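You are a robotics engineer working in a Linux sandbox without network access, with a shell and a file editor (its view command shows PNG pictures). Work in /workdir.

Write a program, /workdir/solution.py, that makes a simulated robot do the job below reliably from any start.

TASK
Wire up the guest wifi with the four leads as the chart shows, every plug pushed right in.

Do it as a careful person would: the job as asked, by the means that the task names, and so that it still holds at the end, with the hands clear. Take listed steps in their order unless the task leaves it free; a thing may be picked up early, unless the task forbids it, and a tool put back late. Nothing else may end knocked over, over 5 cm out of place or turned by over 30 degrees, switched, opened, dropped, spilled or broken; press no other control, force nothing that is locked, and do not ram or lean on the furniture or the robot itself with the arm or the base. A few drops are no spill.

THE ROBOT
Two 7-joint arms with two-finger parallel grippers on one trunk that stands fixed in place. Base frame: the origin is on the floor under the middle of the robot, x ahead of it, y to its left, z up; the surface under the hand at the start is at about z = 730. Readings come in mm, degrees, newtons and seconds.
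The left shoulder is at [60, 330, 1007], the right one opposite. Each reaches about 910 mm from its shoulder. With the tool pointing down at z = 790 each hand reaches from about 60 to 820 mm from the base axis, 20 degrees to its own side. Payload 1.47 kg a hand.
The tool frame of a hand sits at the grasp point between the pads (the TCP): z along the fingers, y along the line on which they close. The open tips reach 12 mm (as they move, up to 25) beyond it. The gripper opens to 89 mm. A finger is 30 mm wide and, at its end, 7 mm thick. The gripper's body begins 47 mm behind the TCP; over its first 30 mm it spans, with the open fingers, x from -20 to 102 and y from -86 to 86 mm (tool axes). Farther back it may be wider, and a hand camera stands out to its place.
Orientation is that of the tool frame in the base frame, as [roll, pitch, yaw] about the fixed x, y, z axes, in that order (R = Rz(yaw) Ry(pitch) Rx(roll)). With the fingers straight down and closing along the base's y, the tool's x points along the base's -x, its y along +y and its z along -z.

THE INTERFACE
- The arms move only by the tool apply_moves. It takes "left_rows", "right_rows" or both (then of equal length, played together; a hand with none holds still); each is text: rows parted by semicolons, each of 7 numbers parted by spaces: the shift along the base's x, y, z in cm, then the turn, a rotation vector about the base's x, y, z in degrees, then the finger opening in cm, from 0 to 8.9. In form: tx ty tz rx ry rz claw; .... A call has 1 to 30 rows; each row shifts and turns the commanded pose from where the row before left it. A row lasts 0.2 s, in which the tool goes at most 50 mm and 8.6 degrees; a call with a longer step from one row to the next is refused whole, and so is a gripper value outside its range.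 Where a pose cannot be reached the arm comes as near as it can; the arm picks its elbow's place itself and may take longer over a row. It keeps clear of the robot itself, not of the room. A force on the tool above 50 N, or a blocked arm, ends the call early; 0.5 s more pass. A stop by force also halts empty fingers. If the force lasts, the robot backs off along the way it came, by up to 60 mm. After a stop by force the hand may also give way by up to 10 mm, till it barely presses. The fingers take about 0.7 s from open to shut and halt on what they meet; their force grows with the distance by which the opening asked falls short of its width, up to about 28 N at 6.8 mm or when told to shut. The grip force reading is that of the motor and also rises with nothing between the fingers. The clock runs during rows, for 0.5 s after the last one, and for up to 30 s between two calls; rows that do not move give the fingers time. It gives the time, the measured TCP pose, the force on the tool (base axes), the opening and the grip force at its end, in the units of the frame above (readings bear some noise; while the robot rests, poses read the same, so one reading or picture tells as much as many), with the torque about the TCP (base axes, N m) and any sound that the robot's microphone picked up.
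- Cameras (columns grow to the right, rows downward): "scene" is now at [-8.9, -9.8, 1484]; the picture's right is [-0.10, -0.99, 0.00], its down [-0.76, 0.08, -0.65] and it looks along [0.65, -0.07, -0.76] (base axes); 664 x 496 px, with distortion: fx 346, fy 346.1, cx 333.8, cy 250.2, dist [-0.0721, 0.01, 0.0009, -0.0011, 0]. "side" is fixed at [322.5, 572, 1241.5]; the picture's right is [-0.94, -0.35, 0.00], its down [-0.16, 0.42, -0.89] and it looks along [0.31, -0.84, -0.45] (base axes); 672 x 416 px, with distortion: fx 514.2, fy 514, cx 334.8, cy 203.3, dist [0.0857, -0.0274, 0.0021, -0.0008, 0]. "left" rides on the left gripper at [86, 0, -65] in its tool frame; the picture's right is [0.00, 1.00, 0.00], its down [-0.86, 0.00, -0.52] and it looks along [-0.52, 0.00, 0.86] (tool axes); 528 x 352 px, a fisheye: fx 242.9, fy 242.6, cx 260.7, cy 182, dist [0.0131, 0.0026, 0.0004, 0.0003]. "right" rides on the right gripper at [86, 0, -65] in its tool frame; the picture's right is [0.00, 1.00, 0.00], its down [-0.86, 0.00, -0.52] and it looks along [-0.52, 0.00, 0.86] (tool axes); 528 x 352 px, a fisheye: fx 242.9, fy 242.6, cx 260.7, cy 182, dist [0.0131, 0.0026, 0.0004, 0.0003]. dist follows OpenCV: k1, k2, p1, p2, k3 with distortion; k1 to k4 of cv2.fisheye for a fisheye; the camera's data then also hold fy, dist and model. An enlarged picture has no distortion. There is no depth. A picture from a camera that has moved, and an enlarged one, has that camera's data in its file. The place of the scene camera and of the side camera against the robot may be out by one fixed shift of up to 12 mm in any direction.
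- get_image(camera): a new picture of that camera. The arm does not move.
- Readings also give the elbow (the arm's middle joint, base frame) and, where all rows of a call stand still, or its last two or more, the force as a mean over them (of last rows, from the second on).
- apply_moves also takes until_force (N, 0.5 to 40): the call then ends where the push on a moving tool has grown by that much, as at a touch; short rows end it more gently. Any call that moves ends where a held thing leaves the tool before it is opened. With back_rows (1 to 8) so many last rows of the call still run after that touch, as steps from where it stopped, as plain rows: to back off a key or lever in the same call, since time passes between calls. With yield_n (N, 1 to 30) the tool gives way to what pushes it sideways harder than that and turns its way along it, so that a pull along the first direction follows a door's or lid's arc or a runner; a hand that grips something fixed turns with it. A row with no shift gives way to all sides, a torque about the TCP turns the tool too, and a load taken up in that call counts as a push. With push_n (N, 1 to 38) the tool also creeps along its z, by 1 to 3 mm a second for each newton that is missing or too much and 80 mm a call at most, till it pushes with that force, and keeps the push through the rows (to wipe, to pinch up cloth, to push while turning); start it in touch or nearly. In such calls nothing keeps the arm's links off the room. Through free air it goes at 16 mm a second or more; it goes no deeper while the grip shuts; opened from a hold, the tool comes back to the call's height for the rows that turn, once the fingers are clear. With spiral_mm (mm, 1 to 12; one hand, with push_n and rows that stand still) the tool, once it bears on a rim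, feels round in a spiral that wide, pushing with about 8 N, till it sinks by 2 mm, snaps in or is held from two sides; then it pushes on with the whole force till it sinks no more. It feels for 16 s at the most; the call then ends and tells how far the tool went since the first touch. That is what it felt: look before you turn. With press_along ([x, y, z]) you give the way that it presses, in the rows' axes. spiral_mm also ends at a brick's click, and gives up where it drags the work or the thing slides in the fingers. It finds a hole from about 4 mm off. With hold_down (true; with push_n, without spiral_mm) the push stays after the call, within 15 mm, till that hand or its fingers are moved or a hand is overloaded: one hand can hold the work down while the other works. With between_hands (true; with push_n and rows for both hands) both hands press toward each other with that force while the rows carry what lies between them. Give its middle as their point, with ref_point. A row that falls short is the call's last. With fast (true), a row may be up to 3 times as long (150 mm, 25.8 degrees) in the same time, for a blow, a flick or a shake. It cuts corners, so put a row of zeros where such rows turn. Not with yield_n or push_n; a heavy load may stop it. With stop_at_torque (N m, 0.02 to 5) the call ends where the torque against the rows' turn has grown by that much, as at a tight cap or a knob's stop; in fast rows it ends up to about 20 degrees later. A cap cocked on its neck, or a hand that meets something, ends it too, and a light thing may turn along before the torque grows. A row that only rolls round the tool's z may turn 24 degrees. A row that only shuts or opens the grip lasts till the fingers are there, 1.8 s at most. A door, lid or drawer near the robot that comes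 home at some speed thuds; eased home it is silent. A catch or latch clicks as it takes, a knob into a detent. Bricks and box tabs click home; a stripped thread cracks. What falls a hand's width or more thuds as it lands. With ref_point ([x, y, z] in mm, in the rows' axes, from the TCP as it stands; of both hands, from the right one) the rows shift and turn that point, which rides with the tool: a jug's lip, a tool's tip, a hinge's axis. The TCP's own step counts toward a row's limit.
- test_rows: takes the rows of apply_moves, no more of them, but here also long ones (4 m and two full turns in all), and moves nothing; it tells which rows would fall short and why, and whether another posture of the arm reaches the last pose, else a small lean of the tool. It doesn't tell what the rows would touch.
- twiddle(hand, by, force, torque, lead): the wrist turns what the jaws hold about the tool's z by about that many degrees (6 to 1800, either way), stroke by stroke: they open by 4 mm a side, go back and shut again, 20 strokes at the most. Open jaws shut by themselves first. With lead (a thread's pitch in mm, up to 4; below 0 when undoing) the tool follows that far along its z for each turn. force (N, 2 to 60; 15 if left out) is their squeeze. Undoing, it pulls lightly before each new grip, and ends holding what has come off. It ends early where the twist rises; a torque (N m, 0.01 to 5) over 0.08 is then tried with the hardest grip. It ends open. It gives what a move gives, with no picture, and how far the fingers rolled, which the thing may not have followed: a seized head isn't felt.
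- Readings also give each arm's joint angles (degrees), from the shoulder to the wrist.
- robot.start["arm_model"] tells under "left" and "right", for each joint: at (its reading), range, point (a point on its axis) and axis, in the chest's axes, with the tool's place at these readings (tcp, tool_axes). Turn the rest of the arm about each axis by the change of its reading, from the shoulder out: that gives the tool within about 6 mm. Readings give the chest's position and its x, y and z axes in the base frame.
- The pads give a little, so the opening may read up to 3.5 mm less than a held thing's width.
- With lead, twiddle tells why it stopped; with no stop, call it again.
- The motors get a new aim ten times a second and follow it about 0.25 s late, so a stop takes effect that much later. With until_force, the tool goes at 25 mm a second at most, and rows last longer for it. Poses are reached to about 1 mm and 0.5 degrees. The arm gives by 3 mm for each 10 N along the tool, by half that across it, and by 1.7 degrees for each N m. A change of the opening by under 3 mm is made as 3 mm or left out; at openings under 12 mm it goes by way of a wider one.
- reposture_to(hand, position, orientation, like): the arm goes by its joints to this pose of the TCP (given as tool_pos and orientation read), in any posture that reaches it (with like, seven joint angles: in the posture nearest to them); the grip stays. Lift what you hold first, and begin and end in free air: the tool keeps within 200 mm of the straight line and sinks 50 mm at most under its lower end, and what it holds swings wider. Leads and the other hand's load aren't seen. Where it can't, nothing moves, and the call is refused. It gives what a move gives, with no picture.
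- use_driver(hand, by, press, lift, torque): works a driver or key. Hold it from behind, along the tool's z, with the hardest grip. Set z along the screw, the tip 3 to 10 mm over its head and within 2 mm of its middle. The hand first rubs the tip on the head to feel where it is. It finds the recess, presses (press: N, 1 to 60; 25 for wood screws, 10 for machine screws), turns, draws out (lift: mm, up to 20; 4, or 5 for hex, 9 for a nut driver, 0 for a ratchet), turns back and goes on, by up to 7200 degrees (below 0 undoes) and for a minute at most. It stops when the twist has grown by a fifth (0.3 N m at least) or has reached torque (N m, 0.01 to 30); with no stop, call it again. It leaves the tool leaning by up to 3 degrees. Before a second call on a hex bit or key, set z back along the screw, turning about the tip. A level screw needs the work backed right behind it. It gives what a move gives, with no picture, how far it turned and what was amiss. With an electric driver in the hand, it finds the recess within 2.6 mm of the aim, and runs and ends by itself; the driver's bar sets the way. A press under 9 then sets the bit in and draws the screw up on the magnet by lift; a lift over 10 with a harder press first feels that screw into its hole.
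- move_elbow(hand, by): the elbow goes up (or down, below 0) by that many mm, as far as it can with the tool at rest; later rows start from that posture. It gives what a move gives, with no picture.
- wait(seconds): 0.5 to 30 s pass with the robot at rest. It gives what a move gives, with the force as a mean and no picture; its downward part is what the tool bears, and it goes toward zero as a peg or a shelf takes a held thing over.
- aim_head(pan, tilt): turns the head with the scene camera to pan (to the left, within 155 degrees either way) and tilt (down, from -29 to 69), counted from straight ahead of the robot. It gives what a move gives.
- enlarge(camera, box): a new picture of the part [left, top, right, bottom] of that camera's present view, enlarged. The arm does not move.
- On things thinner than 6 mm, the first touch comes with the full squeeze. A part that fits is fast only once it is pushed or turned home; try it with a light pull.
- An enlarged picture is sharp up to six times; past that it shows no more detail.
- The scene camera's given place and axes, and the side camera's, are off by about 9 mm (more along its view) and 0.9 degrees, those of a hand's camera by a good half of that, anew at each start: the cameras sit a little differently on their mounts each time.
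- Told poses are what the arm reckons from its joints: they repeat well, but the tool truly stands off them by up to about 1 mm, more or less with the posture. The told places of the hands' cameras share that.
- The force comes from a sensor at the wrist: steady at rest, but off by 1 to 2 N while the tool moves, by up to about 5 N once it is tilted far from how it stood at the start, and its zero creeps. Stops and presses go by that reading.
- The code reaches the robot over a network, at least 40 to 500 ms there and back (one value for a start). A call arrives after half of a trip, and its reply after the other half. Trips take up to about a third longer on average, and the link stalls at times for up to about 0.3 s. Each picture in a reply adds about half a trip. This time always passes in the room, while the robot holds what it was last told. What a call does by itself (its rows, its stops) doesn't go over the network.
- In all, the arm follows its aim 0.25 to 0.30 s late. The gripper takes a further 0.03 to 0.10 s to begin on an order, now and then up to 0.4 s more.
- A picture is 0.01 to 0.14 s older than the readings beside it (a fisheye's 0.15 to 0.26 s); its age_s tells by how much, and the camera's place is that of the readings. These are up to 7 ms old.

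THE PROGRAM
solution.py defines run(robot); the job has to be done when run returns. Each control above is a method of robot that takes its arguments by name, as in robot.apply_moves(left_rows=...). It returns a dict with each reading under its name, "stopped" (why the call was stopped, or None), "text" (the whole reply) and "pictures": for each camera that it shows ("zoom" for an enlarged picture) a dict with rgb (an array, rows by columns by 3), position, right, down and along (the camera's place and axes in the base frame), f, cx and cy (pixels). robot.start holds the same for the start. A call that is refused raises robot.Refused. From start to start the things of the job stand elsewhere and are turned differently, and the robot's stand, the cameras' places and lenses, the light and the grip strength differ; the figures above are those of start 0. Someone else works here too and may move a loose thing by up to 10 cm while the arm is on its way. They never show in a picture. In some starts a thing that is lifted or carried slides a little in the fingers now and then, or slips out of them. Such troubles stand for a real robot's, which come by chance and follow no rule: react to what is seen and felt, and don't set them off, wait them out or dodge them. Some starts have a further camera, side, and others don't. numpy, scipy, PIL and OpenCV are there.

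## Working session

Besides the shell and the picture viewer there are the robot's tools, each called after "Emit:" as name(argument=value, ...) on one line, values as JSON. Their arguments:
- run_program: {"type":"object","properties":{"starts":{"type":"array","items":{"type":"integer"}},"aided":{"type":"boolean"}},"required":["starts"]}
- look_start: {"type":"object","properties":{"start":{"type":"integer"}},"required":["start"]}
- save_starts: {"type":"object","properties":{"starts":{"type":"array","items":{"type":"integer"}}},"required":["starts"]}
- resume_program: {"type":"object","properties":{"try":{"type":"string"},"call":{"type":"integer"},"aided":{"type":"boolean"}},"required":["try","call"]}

Start 0 reads:
t: 0.0
left_tool_pos: [450.8, 105.8, 1034.1]
left_orientation: [-180.0, 0.0, 180.0]
left_ft_force: [0.0, 0.0, 0.0]
left_moment: [0.0, 0.0, 0.0]
left_opening: 88.7
left_gripper_force: 0.1
left_joint angles: [27.4, -5.6, 2.3, 112.0, 0.2, 73.5, -150.4]
left_elbow: [80.0, 317.0, 1304.0]
right_tool_pos: [392.2, -245.3, 1091.7]
right_orientation: [-179.7, 0.2, 179.9]
right_ft_force: [0.0, 0.0, 0.0]
right_moment: [0.0, 0.0, 0.0]
right_opening: 88.7
right_gripper_force: 0.0
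right_joint angles: [76.1, -39.9, -41.6, 119.9, -25.5, 92.0, -139.0]
right_elbow: [55.9, -491.9, 1257.0]
chest position: [0.0, 0.1, 1007.1]
chest axes: [[1.0, -0.0004, 0.0], [0.0004, 1.0, 0.0], [0.0, 0.0, 1.0]]
head pan, tilt: [-6.0, 49.5]
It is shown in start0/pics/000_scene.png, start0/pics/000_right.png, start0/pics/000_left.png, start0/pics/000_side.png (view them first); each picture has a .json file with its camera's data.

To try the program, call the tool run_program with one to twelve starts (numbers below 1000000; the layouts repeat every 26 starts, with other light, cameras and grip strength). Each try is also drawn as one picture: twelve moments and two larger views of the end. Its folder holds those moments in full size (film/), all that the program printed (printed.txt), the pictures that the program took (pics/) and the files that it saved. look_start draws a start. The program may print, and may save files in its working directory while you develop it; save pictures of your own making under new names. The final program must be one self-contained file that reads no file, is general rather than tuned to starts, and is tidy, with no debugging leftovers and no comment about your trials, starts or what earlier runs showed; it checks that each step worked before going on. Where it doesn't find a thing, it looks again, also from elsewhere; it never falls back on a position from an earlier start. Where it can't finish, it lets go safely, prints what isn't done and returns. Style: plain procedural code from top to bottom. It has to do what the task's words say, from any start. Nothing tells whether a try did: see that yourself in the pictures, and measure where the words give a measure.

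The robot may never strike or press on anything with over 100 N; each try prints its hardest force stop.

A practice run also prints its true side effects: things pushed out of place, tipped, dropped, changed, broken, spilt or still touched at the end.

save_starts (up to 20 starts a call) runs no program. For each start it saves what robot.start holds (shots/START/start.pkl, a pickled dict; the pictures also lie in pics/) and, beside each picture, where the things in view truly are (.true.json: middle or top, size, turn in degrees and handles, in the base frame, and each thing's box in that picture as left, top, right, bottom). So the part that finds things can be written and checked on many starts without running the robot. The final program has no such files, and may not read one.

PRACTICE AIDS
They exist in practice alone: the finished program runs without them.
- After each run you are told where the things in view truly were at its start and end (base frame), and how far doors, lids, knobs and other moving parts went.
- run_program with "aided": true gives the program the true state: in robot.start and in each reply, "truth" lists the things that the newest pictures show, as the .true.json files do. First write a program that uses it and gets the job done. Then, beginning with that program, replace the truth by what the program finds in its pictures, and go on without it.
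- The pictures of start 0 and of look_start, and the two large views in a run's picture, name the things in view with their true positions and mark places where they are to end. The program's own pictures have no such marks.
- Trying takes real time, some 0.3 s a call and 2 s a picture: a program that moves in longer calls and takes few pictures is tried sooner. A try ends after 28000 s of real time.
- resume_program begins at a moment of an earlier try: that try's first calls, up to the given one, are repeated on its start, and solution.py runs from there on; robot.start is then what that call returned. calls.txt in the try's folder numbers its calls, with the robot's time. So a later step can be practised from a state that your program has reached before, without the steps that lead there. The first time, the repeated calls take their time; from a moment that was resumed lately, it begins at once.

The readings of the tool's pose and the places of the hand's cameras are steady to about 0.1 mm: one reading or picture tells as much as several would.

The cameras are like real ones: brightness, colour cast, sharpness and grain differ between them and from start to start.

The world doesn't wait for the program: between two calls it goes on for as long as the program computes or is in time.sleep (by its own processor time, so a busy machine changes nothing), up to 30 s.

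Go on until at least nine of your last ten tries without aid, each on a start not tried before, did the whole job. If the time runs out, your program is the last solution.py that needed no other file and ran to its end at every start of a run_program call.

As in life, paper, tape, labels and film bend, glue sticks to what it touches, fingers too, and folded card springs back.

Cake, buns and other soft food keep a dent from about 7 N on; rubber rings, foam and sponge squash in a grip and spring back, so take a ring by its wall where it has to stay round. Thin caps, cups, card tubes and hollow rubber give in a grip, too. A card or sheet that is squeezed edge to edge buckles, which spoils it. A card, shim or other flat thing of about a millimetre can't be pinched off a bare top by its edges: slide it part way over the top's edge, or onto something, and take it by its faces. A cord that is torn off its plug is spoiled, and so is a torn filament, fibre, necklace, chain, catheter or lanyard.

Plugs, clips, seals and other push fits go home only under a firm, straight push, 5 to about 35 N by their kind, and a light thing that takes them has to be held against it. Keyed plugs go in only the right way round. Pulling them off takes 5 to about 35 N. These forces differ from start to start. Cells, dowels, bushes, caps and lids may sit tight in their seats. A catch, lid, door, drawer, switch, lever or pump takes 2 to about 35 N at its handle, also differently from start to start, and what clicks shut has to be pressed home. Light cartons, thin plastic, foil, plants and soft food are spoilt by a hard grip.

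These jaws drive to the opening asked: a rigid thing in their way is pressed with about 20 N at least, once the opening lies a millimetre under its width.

```bash
cd /workdir; ls -laR . | head -50; for f in start0/pics/*.json; do echo $f; cat $f; echo; done; nproc; free -g; python3 -c "import cv2, scipy, numpy; print(cv2.__version__, scipy.__version__, numpy.__version__)"
```

```text
.:
total 16
drwxr-xr-x  4 agent agent 4096 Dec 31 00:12 .
drwxr-xr-x 22 root  root  4096 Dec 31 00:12 ..
drwxr-xr-x  2 agent agent 4096 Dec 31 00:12 pics
drwxr-xr-x  3 agent agent 4096 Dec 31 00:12 start0

./pics:
total 8
drwxr-xr-x 2 agent agent 4096 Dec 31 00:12 .
drwxr-xr-x 4 agent agent 4096 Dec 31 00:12 ..

./start0:
total 12
drwxr-xr-x 3 agent agent 4096 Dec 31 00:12 .
drwxr-xr-x 4 agent agent 4096 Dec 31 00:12 ..
drwxr-xr-x 2 agent agent 4096 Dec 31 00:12 pics

./start0/pics:
total 1608
drwxr-xr-x 2 agent agent   4096 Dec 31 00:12 .
drwxr-xr-x 3 agent agent   4096 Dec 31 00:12 ..
-rw-r--r-- 1 agent agent    269 Jan  1  1970 000_left.json
-rw-r--r-- 1 agent agent 288440 Jan  1  1970 000_left.png
-rw-r--r-- 1 agent agent    270 Jan  1  1970 000_right.json
-rw-r--r-- 1 agent agent 271809 Jan  1  1970 000_right.png
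-rw-r--r-- 1 agent agent    272 Jan  1  1970 000_scene.json
-rw-r--r-- 1 agent agent 543601 Jan  1  1970 000_scene.png
-rw-r--r-- 1 agent agent    275 Jan  1  1970 000_side.json
-rw-r--r-- 1 agent agent 509891 Jan  1  1970 000_side.png
start0/pics/000_left.json
{"position": [364.0, 106.5, 1097.5], "right": [0.001, 1.0, -0.0007], "down": [0.8553, -0.0005, 0.5181], "along": [0.5181, -0.0012, -0.8553], "f": 242.9, "cx": 260.7, "cy": 182.0, "fy": 242.6, "dist": [0.0131, 0.0026, 0.0004, 0.0003], "model": "fisheye", "age_s": 0.196}
start0/pics/000_right.json
{"position": [305.9, -245.3, 1155.0], "right": [0.0018, 1.0, -0.0052], "down": [0.8543, 0.0011, 0.5197], "along": [0.5197, -0.0054, -0.8543], "f": 242.9, "cx": 260.7, "cy": 182.0, "fy": 242.6, "dist": [0.0131, 0.0026, 0.0004, 0.0003], "model": "fisheye", "age_s": 0.245}
start0/pics/000_scene.json
{"position": [-8.9, -9.8, 1484.0], "right": [-0.1043, -0.9945, 0.0], "down": [-0.7557, 0.0792, -0.6501], "along": [0.6465, -0.0678, -0.7599], "f": 346.0, "cx": 333.8, "cy": 250.2, "fy": 346.1, "dist": [-0.0721, 0.01, 0.0009, -0.0011, 0], "model": "radial", "age_s": 0.041}
start0/pics/000_side.json
{"position": [322.5, 572.0, 1241.5], "right": [-0.9362, -0.3515, 0.0], "down": [-0.1578, 0.4204, -0.8935], "along": [0.3141, -0.8365, -0.449], "f": 514.2, "cx": 334.8, "cy": 203.3, "fy": 514.0, "dist": [0.0857, -0.0274, 0.0021, -0.0008, 0], "model": "radial", "age_s": 0.118}
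2
               total        used        free      shared  buff/cache   available
Mem:               3           0           3           0           0           3
Swap:              0           0           0
4.12.0 1.16.1 2.3.5
```

View /workdir/start0/pics/000_scene.png

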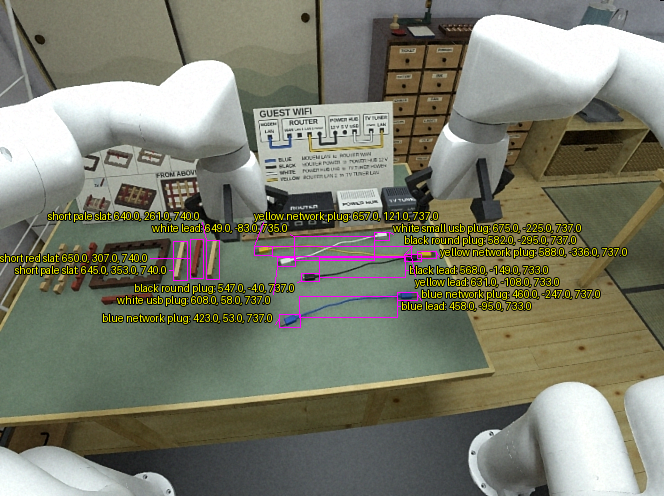

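View /workdir/start0/pics/000_right.png

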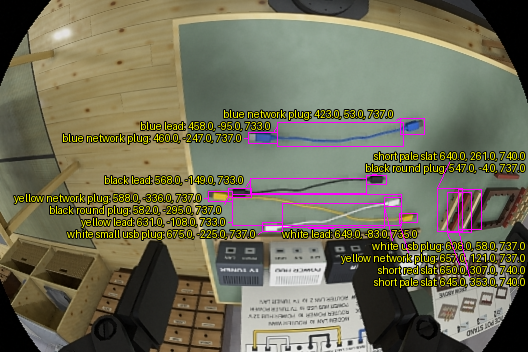

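View /workdir/start0/pics/000_left.png

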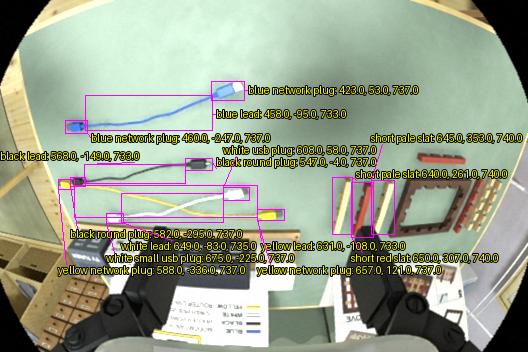

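View /workdir/start0/pics/000_side.png

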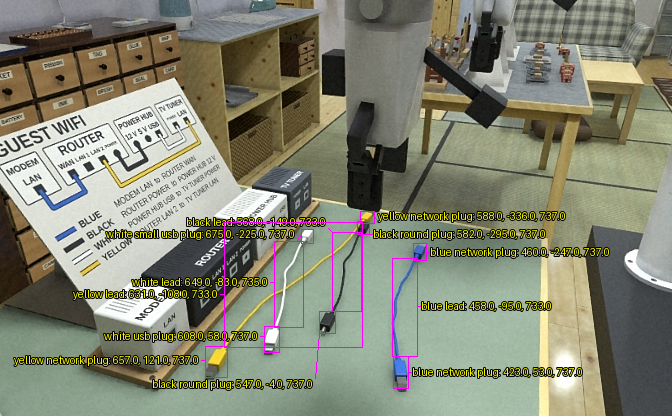

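Emit:
save_starts(starts=[0,1,2,3,4,5,6,7,8,9,10,11,12,13,14,15,16,17,18,19])

```text
shots/0: start.pkl, pics/000_scene.true.json, pics/000_right.true.json, pics/000_left.true.json, pics/000_side.true.json
shots/1: start.pkl, pics/000_scene.true.json, pics/000_right.true.json, pics/000_left.true.json, pics/000_side.true.json
shots/2: start.pkl, pics/000_scene.true.json, pics/000_right.true.json, pics/000_left.true.json, pics/000_side.true.json
shots/3: start.pkl, pics/000_scene.true.json, pics/000_right.true.json, pics/000_left.true.json, pics/000_side.true.json
shots/4: start.pkl, pics/000_scene.true.json, pics/000_right.true.json, pics/000_left.true.json, pics/000_side.true.json
shots/5: start.pkl, pics/000_scene.true.json, pics/000_right.true.json, pics/000_left.true.json, pics/000_side.true.json
shots/6: start.pkl, pics/000_scene.true.json, pics/000_right.true.json, pics/000_left.true.json, pics/000_side.true.json
shots/7: start.pkl, pics/000_scene.true.json, pics/000_right.true.json, pics/000_left.true.json, pics/000_side.true.json
shots/8: start.pkl, pics/000_scene.true.json, pics/000_right.true.json, pics/000_left.true.json, pics/000_side.true.json
shots/9: start.pkl, pics/000_scene.true.json, pics/000_right.true.json, pics/000_left.true.json, pics/000_side.true.json
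shots/10: start.pkl, pics/000_scene.true.json, pics/000_right.true.json, pics/000_left.true.json, pics/000_side.true.json
shots/11: start.pkl, pics/000_scene.true.json, pics/000_right.true.json, pics/000_left.true.json, pics/000_side.true.json
shots/12: start.pkl, pics/000_scene.true.json, pics/000_right.true.json, pics/000_left.true.json, pics/000_side.true.json
shots/13: start.pkl, pics/000_scene.true.json, pics/000_right.true.json, pics/000_left.true.json, pics/000_side.true.json
shots/14: start.pkl, pics/000_scene.true.json, pics/000_right.true.json, pics/000_left.true.json, pics/000_side.true.json
shots/15: start.pkl, pics/000_scene.true.json, pics/000_right.true.json, pics/000_left.true.json, pics/000_side.true.json
shots/16: start.pkl, pics/000_scene.true.json, pics/000_right.true.json, pics/000_left.true.json, pics/000_side.true.json
shots/17: start.pkl, pics/000_scene.true.json, pics/000_right.true.json, pics/000_left.true.json, pics/000_side.true.json
shots/18: start.pkl, pics/000_scene.true.json, pics/000_right.true.json, pics/000_left.true.json, pics/000_side.true.json
shots/19: start.pkl, pics/000_scene.true.json, pics/000_right.true.json, pics/000_left.true.json, pics/000_side.true.json
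```

Emit:
look_start(start=1)

```text
t: 0.0
left_tool_pos: [442.9, 135.4, 1052.8]
left_orientation: [-180.0, 0.0, -180.0]
left_ft_force: [0.0, 0.0, 0.0]
left_moment: [0.0, 0.0, 0.0]
left_opening: 88.7
left_gripper_force: 0.1
left_joint angles: [51.4, -10.6, -22.2, 113.3, -4.1, 76.6, -149.6]
left_elbow: [72.2, 347.0, 1304.0]
right_tool_pos: [425.7, -253.2, 1090.5]
right_orientation: [180.0, -0.1, 179.9]
right_ft_force: [0.0, 0.0, 0.0]
right_moment: [0.0, 0.0, 0.0]
right_opening: 88.7
right_gripper_force: 0.0
right_joint angles: [89.5, -43.3, -51.6, 114.4, -32.6, 94.9, -136.2]
right_elbow: [99.0, -506.9, 1243.1]
chest position: [-0.1, 0.0, 1007.1]
chest axes: [[1.0, -0.0004, 0.0], [0.0004, 1.0, 0.0], [0.0, 0.0, 1.0]]
head pan, tilt: [6.4, 50.3]
pictures: runs/002_start1/pics/000_scene.png, runs/002_start1/pics/000_right.png, runs/002_start1/pics/000_left.png, runs/002_start1/pics/000_side.png
```

Emit:
save_starts(starts=[20,21,22,23,24,25,26,27,28,29,30,31,32,33,34,35,36,37,38,39])

```text
shots/20: start.pkl, pics/000_scene.true.json, pics/000_right.true.json, pics/000_left.true.json, pics/000_side.true.json
shots/21: start.pkl, pics/000_scene.true.json, pics/000_right.true.json, pics/000_left.true.json, pics/000_side.true.json
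shots/22: start.pkl, pics/000_scene.true.json, pics/000_right.true.json, pics/000_left.true.json, pics/000_side.true.json
shots/23: start.pkl, pics/000_scene.true.json, pics/000_right.true.json, pics/000_left.true.json, pics/000_side.true.json
shots/24: start.pkl, pics/000_scene.true.json, pics/000_right.true.json, pics/000_left.true.json, pics/000_side.true.json
shots/25: start.pkl, pics/000_scene.true.json, pics/000_right.true.json, pics/000_left.true.json, pics/000_side.true.json
shots/26: start.pkl, pics/000_scene.true.json, pics/000_right.true.json, pics/000_left.true.json, pics/000_side.true.json
shots/27: start.pkl, pics/000_scene.true.json, pics/000_right.true.json, pics/000_left.true.json, pics/000_side.true.json
shots/28: start.pkl, pics/000_scene.true.json, pics/000_right.true.json, pics/000_left.true.json, pics/000_side.true.json
shots/29: start.pkl, pics/000_scene.true.json, pics/000_right.true.json, pics/000_left.true.json, pics/000_side.true.json
shots/30: start.pkl, pics/000_scene.true.json, pics/000_right.true.json, pics/000_left.true.json, pics/000_side.true.json
shots/31: start.pkl, pics/000_scene.true.json, pics/000_right.true.json, pics/000_left.true.json, pics/000_side.true.json
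shots/32: start.pkl, pics/000_scene.true.json, pics/000_right.true.json, pics/000_left.true.json, pics/000_side.true.json
shots/33: start.pkl, pics/000_scene.true.json, pics/000_right.true.json, pics/000_left.true.json, pics/000_side.true.json
shots/34: start.pkl, pics/000_scene.true.json, pics/000_right.true.json, pics/000_left.true.json, pics/000_side.true.json
shots/35: start.pkl, pics/000_scene.true.json, pics/000_right.true.json, pics/000_left.true.json, pics/000_side.true.json
shots/36: start.pkl, pics/000_scene.true.json, pics/000_right.true.json, pics/000_left.true.json, pics/000_side.true.json
shots/37: start.pkl, pics/000_scene.true.json, pics/000_right.true.json, pics/000_left.true.json, pics/000_side.true.json
shots/38: start.pkl, pics/000_scene.true.json, pics/000_right.true.json, pics/000_left.true.json, pics/000_side.true.json
shots/39: start.pkl, pics/000_scene.true.json, pics/000_right.true.json, pics/000_left.true.json, pics/000_side.true.json
```

```bash
cd /workdir; ls shots/0 shots/0/pics; cat shots/0/pics/000_scene.true.json; echo; python3 -c "
import pickle
d=pickle.load(open('shots/0/start.pkl','rb'))
for k,v in d.items():
    if k=='pictures':
        for c,p in v.items():
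            print(c,{a:(b if a!='rgb' else b.shape) for a,b in p.items()})
    else: print(k, repr(v))
"
```

```text
shots/0:
pics
start.pkl

shots/0/pics:
000_left.json
000_left.png
000_left.true.json
000_right.json
000_right.png
000_right.true.json
000_scene.json
000_scene.png
000_scene.true.json
000_side.json
000_side.png
000_side.true.json
{"time_s": 0.0, "things": [{"name": "blue lead", "centre": [458.0, -95.0, 733.0], "corners": [[461.0, -224.0, 737.0], [461.0, -224.0, 737.0], [431.0, 31.0, 737.0], [431.0, 31.0, 737.0]], "top_z": 737.0, "box": [299, 296, 397, 317]}, {"name": "blue network plug", "centre": [423.0, 53.0, 737.0], "size": [16.0, 14.0, 51.0], "yaw": 20.0, "tilt": 90, "foot_top_z": [730.0, 744.0], "box": [279, 314, 300, 327]}, {"name": "blue network plug", "centre": [460.0, -247.0, 737.0], "size": [16.0, 14.0, 51.0], "yaw": 176.0, "tilt": 90, "foot_top_z": [730.0, 744.0], "box": [397, 292, 417, 300]}, {"name": "black lead", "centre": [568.0, -149.0, 733.0], "corners": [[582.0, -273.0, 737.0], [582.0, -273.0, 737.0], [548.0, -26.0, 737.0], [548.0, -26.0, 737.0]], "top_z": 737.0, "box": [319, 257, 405, 277]}, {"name": "black round plug", "centre": [547.0, -4.0, 737.0], "size": [16.0, 14.0, 48.0], "yaw": 3.0, "tilt": 90, "foot_top_z": [730.0, 744.0], "box": [301, 273, 319, 281]}, {"name": "black round plug", "centre": [582.0, -295.0, 737.0], "size": [16.0, 14.0, 48.0], "yaw": -179.0, "tilt": 90, "foot_top_z": [730.0, 744.0], "box": [404, 254, 421, 261]}, {"name": "white lead", "centre": [649.0, -83.0, 735.0], "corners": [[674.0, -205.0, 737.0], [674.0, -205.0, 737.0], [613.0, 37.0, 737.0], [613.0, 37.0, 737.0]], "top_z": 737.0, "box": [294, 236, 374, 260]}, {"name": "white usb plug", "centre": [608.0, 58.0, 737.0], "size": [16.0, 14.0, 47.0], "yaw": 14.0,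 "tilt": 90, "foot_top_z": [730.0, 744.0], "box": [277, 257, 295, 266]}, {"name": "white small usb plug", "centre": [675.0, -225.0, 737.0], "size": [16.0, 14.0, 44.0], "yaw": -176.0, "tilt": 90, "foot_top_z": [730.0, 744.0], "box": [374, 232, 389, 240]}, {"name": "yellow lead", "centre": [631.0, -108.0, 733.0], "corners": [[592.0, -313.0, 737.0], [661.0, 97.0, 737.0], [661.0, 97.0, 737.0], [592.0, -313.0, 737.0]], "top_z": 737.0, "box": [272, 246, 411, 256]}, {"name": "yellow network plug", "centre": [657.0, 121.0, 737.0], "size": [16.0, 14.0, 51.0], "yaw": 9.0, "tilt": 90, "foot_top_z": [730.0, 744.0], "box": [254, 246, 272, 255]}, {"name": "yellow network plug", "centre": [588.0, -336.0, 737.0], "size": [16.0, 14.0, 51.0], "yaw": 172.0, "tilt": 90, "foot_top_z": [730.0, 744.0], "box": [417, 251, 436, 258]}, {"name": "short pale slat", "centre": [640.0, 261.0, 740.0], "size": [127.0, 12.0, 20.0], "yaw": -1.0, "tilt": 0, "foot_top_z": [730.0, 750.0], "box": [206, 240, 219, 279]}, {"name": "short red slat", "centre": [650.0, 307.0, 740.0], "size": [127.0, 12.0, 20.0], "yaw": 0.0, "tilt": 0, "foot_top_z": [730.0, 750.0], "box": [190, 239, 203, 278]}, {"name": "short pale slat", "centre": [645.0, 353.0, 740.0], "size": [127.0, 12.0, 20.0], "yaw": 1.0, "tilt": 0, "foot_top_z": [730.0, 750.0], "box": [173, 241, 187, 280]}]}
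stopped None
text 't: 0.0\nleft_tool_pos: [450.8, 105.8, 1034.1]\nleft_orientation: [-180.0, 0.0, 180.0]\nleft_ft_force: [0.0, 0.0, 0.0]\nleft_moment: [0.0, 0.0, 0.0]\nleft_opening: 88.7\nleft_gripper_force: 0.1\nleft_joint angles: [27.4, -5.6, 2.3, 112.0, 0.2, 73.5, -150.4]\nleft_elbow: [80.0, 317.0, 1304.0]\nright_tool_pos: [392.2, -245.3, 1091.7]\nright_orientation: [-179.7, 0.2, 179.9]\nright_ft_force: [0.0, 0.0, 0.0]\nright_moment: [0.0, 0.0, 0.0]\nright_opening: 88.7\nright_gripper_force: 0.0\nright_joint angles: [76.1, -39.9, -41.6, 119.9, -25.5, 92.0, -139.0]\nright_elbow: [55.9, -491.9, 1257.0]\nchest position: [0.0, 0.1, 1007.1]\nchest axes: [[1.0, -0.0004, 0.0], [0.0004, 1.0, 0.0], [0.0, 0.0, 1.0]]\nhead pan, tilt: [-6.0, 49.5]'
t 0.0
left_tool_pos [450.8, 105.8, 1034.1]
left_orientation [-180.0, 0.0, 180.0]
left_ft_force [0.0, 0.0, 0.0]
left_moment [0.0, 0.0, 0.0]
left_opening 88.7
left_gripper_force 0.1
left_joint angles [27.4, -5.6, 2.3, 112.0, 0.2, 73.5, -150.4]
left_elbow [80.0, 317.0, 1304.0]
right_tool_pos [392.2, -245.3, 1091.7]
right_orientation [-179.7, 0.2, 179.9]
right_ft_force [0.0, 0.0, 0.0]
right_moment [0.0, 0.0, 0.0]
right_opening 88.7
right_gripper_force 0.0
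right_joint angles [76.1, -39.9, -41.6, 119.9, -25.5, 92.0, -139.0]
right_elbow [55.9, -491.9, 1257.0]
chest position [0.0, 0.1, 1007.1]
chest axes [[1.0, -0.0004, 0.0], [0.0004, 1.0, 0.0], [0.0, 0.0, 1.0]]
head pan, tilt [-6.0, 49.5]
scene {'position': array([  -8.9,   -9.8, 1484. ]), 'right': array([-0.1043, -0.9945,  0.    ]), 'down': array([-0.7557,  0.0792, -0.6501]), 'along': array([ 0.6465, -0.0678, -0.7599]), 'f': 346.0, 'cx': 333.8, 'cy': 250.2, 'fy': 346.1, 'dist': array([-0.0721,  0.01  ,  0.0009, -0.0011,  0.    ]), 'model': 'radial', 'age_s': 0.041, 'rgb': (496, 664, 3)}
right {'position': array([ 305.9, -245.3, 1155. ]), 'right': array([ 0.0018,  1.    , -0.0052]), 'down': array([0.8543, 0.0011, 0.5197]), 'along': array([ 0.5197, -0.0054, -0.8543]), 'f': 242.9, 'cx': 260.7, 'cy': 182.0, 'fy': 242.6, 'dist': array([0.0131, 0.0026, 0.0004, 0.0003]), 'model': 'fisheye', 'age_s': 0.245, 'rgb': (352, 528, 3)}
left {'position': array([ 364. ,  106.5, 1097.5]), 'right': array([ 1.e-03,  1.e+00, -7.e-04]), 'down': array([ 8.553e-01, -5.000e-04,  5.181e-01]), 'along': array([ 0.5181, -0.0012, -0.8553]), 'f': 242.9, 'cx': 260.7, 'cy': 182.0, 'fy': 242.6, 'dist': array([0.0131, 0.0026, 0.0004, 0.0003]), 'model': 'fisheye', 'age_s': 0.196, 'rgb': (352, 528, 3)}
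side {'position': array([ 322.5,  572. , 1241.5]), 'right': array([-0.9362, -0.3515,  0.    ]), 'down': array([-0.1578,  0.4204, -0.8935]), 'along': array([ 0.3141, -0.8365, -0.449 ]), 'f': 514.2, 'cx': 334.8, 'cy': 203.3, 'fy': 514.0, 'dist': array([ 0.0857, -0.0274,  0.0021, -0.0008,  0.    ]), 'model': 'radial', 'age_s': 0.118, 'rgb': (416, 672, 3)}
arm_model {'left': {'at': [27.38, -5.56, 2.34, 112.03, 0.24, 73.49, -150.36], 'range': [[-175.0, 175.0], [-116.0, 118.0], [-175.0, 175.0], [-3.0, 181.0], [-175.0, 175.0], [-95.0, 178.0], [-175.0, 175.0]], 'point': [[60.0, 330.0, 0.0], [60.0, 330.0, 0.0], [34.8, 343.1, 291.6], [80.2, 317.1, 296.7], [384.6, 143.6, 273.9], [384.6, 143.6, 273.9], [450.7, 105.9, 177.0]], 'axis': [[0.0, 0.0, -1.0], [0.46, 0.8879, 0.0], [0.0861, -0.0446, -0.9953], [0.4956, 0.8685, 0.004], [-0.8335, 0.4743, 0.2835], [0.4946, 0.8691, 0.0], [-0.0006, 0.0003, 1.0]], 'slides': [False, False, False, False, False, False, False], 'tcp': [450.7, 105.9, 27.2], 'tool_axes': [[-1.0, 0.0001, -0.0006], [0.0001, 1.0, -0.0003], [0.0006, -0.0003, -1.0]]}, 'right': {'at': [76.14, -39.94, -41.6, 119.91, -25.54, 92.0, -138.96], 'range': [[-175.0, 175.0], [-116.0, 118.0], [-175.0, 175.0], [-3.0, 181.0], [-175.0, 175.0], [-95.0, 178.0], [-175.0, 175.0]], 'point': [[60.0, -330.0, 0.0], [60.0, -330.0, 0.0], [15.0, -512.6, 224.7], [56.0, -491.7, 249.9], [334.3, -293.7, 331.5], [334.3, -293.7, 331.5], [391.9, -244.3, 234.4]], 'axis': [[0.0, 0.0, 1.0], [-0.9709, 0.2395, 0.0], [-0.1537, -0.6233, 0.7667], [-0.6042, 0.6733, 0.4262], [0.7544, 0.6555, 0.0339], [-0.6558, 0.7549, -0.0053], [0.0027, -0.0047, -1.0]], 'slides': [False, False, False, False, False, False, False], 'tcp': [392.3, -245.0, 84.6], 'tool_axes': [[-1.0, 0.0011, -0.0027], [0.0011, 1.0, -0.0047], [0.0027, -0.0047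, -1.0]]}}
```

```bash
cd /workdir; mkdir -p v; cat > mont.py <<'E'
import sys,cv2,numpy as np
def mont(files,out,cols=3,w=None):
    ims=[cv2.imread(f) if isinstance(f,str) else f for f in files]
    if w is None: w=max(i.shape[1] for i in ims)
    ims=[cv2.resize(i,(w,int(i.shape[0]*w/i.shape[1])),interpolation=cv2.INTER_CUBIC if w>i.shape[1] else cv2.INTER_AREA) for i in ims]
    h=max(i.shape[0] for i in ims)
    rows=(len(ims)+cols-1)//cols
    M=np.zeros((rows*h,cols*w,3),np.uint8)
    for k,i in enumerate(ims):
        M[k//cols*h:k//cols*h+i.shape[0],k%cols*w:k%cols*w+w]=i
    cv2.imwrite(out,M)
if __name__=='__main__':
    mont(sys.argv[4:],sys.argv[1],int(sys.argv[2]),int(sys.argv[3]) or None)
E
python3 mont.py v/a.png 3 0 $(for i in 0 1 2 3 4 5 6 7 8; do echo shots/$i/pics/000_scene.png; done)
python3 mont.py v/b.png 3 0 $(for i in 9 10 11 12 13 14 15 16 17; do echo shots/$i/pics/000_scene.png; done)
python3 mont.py v/c.png 3 0 $(for i in 18 19 20 21 22 23 24 25 26; do echo shots/$i/pics/000_scene.png; done)
```

```text
(no output)
```

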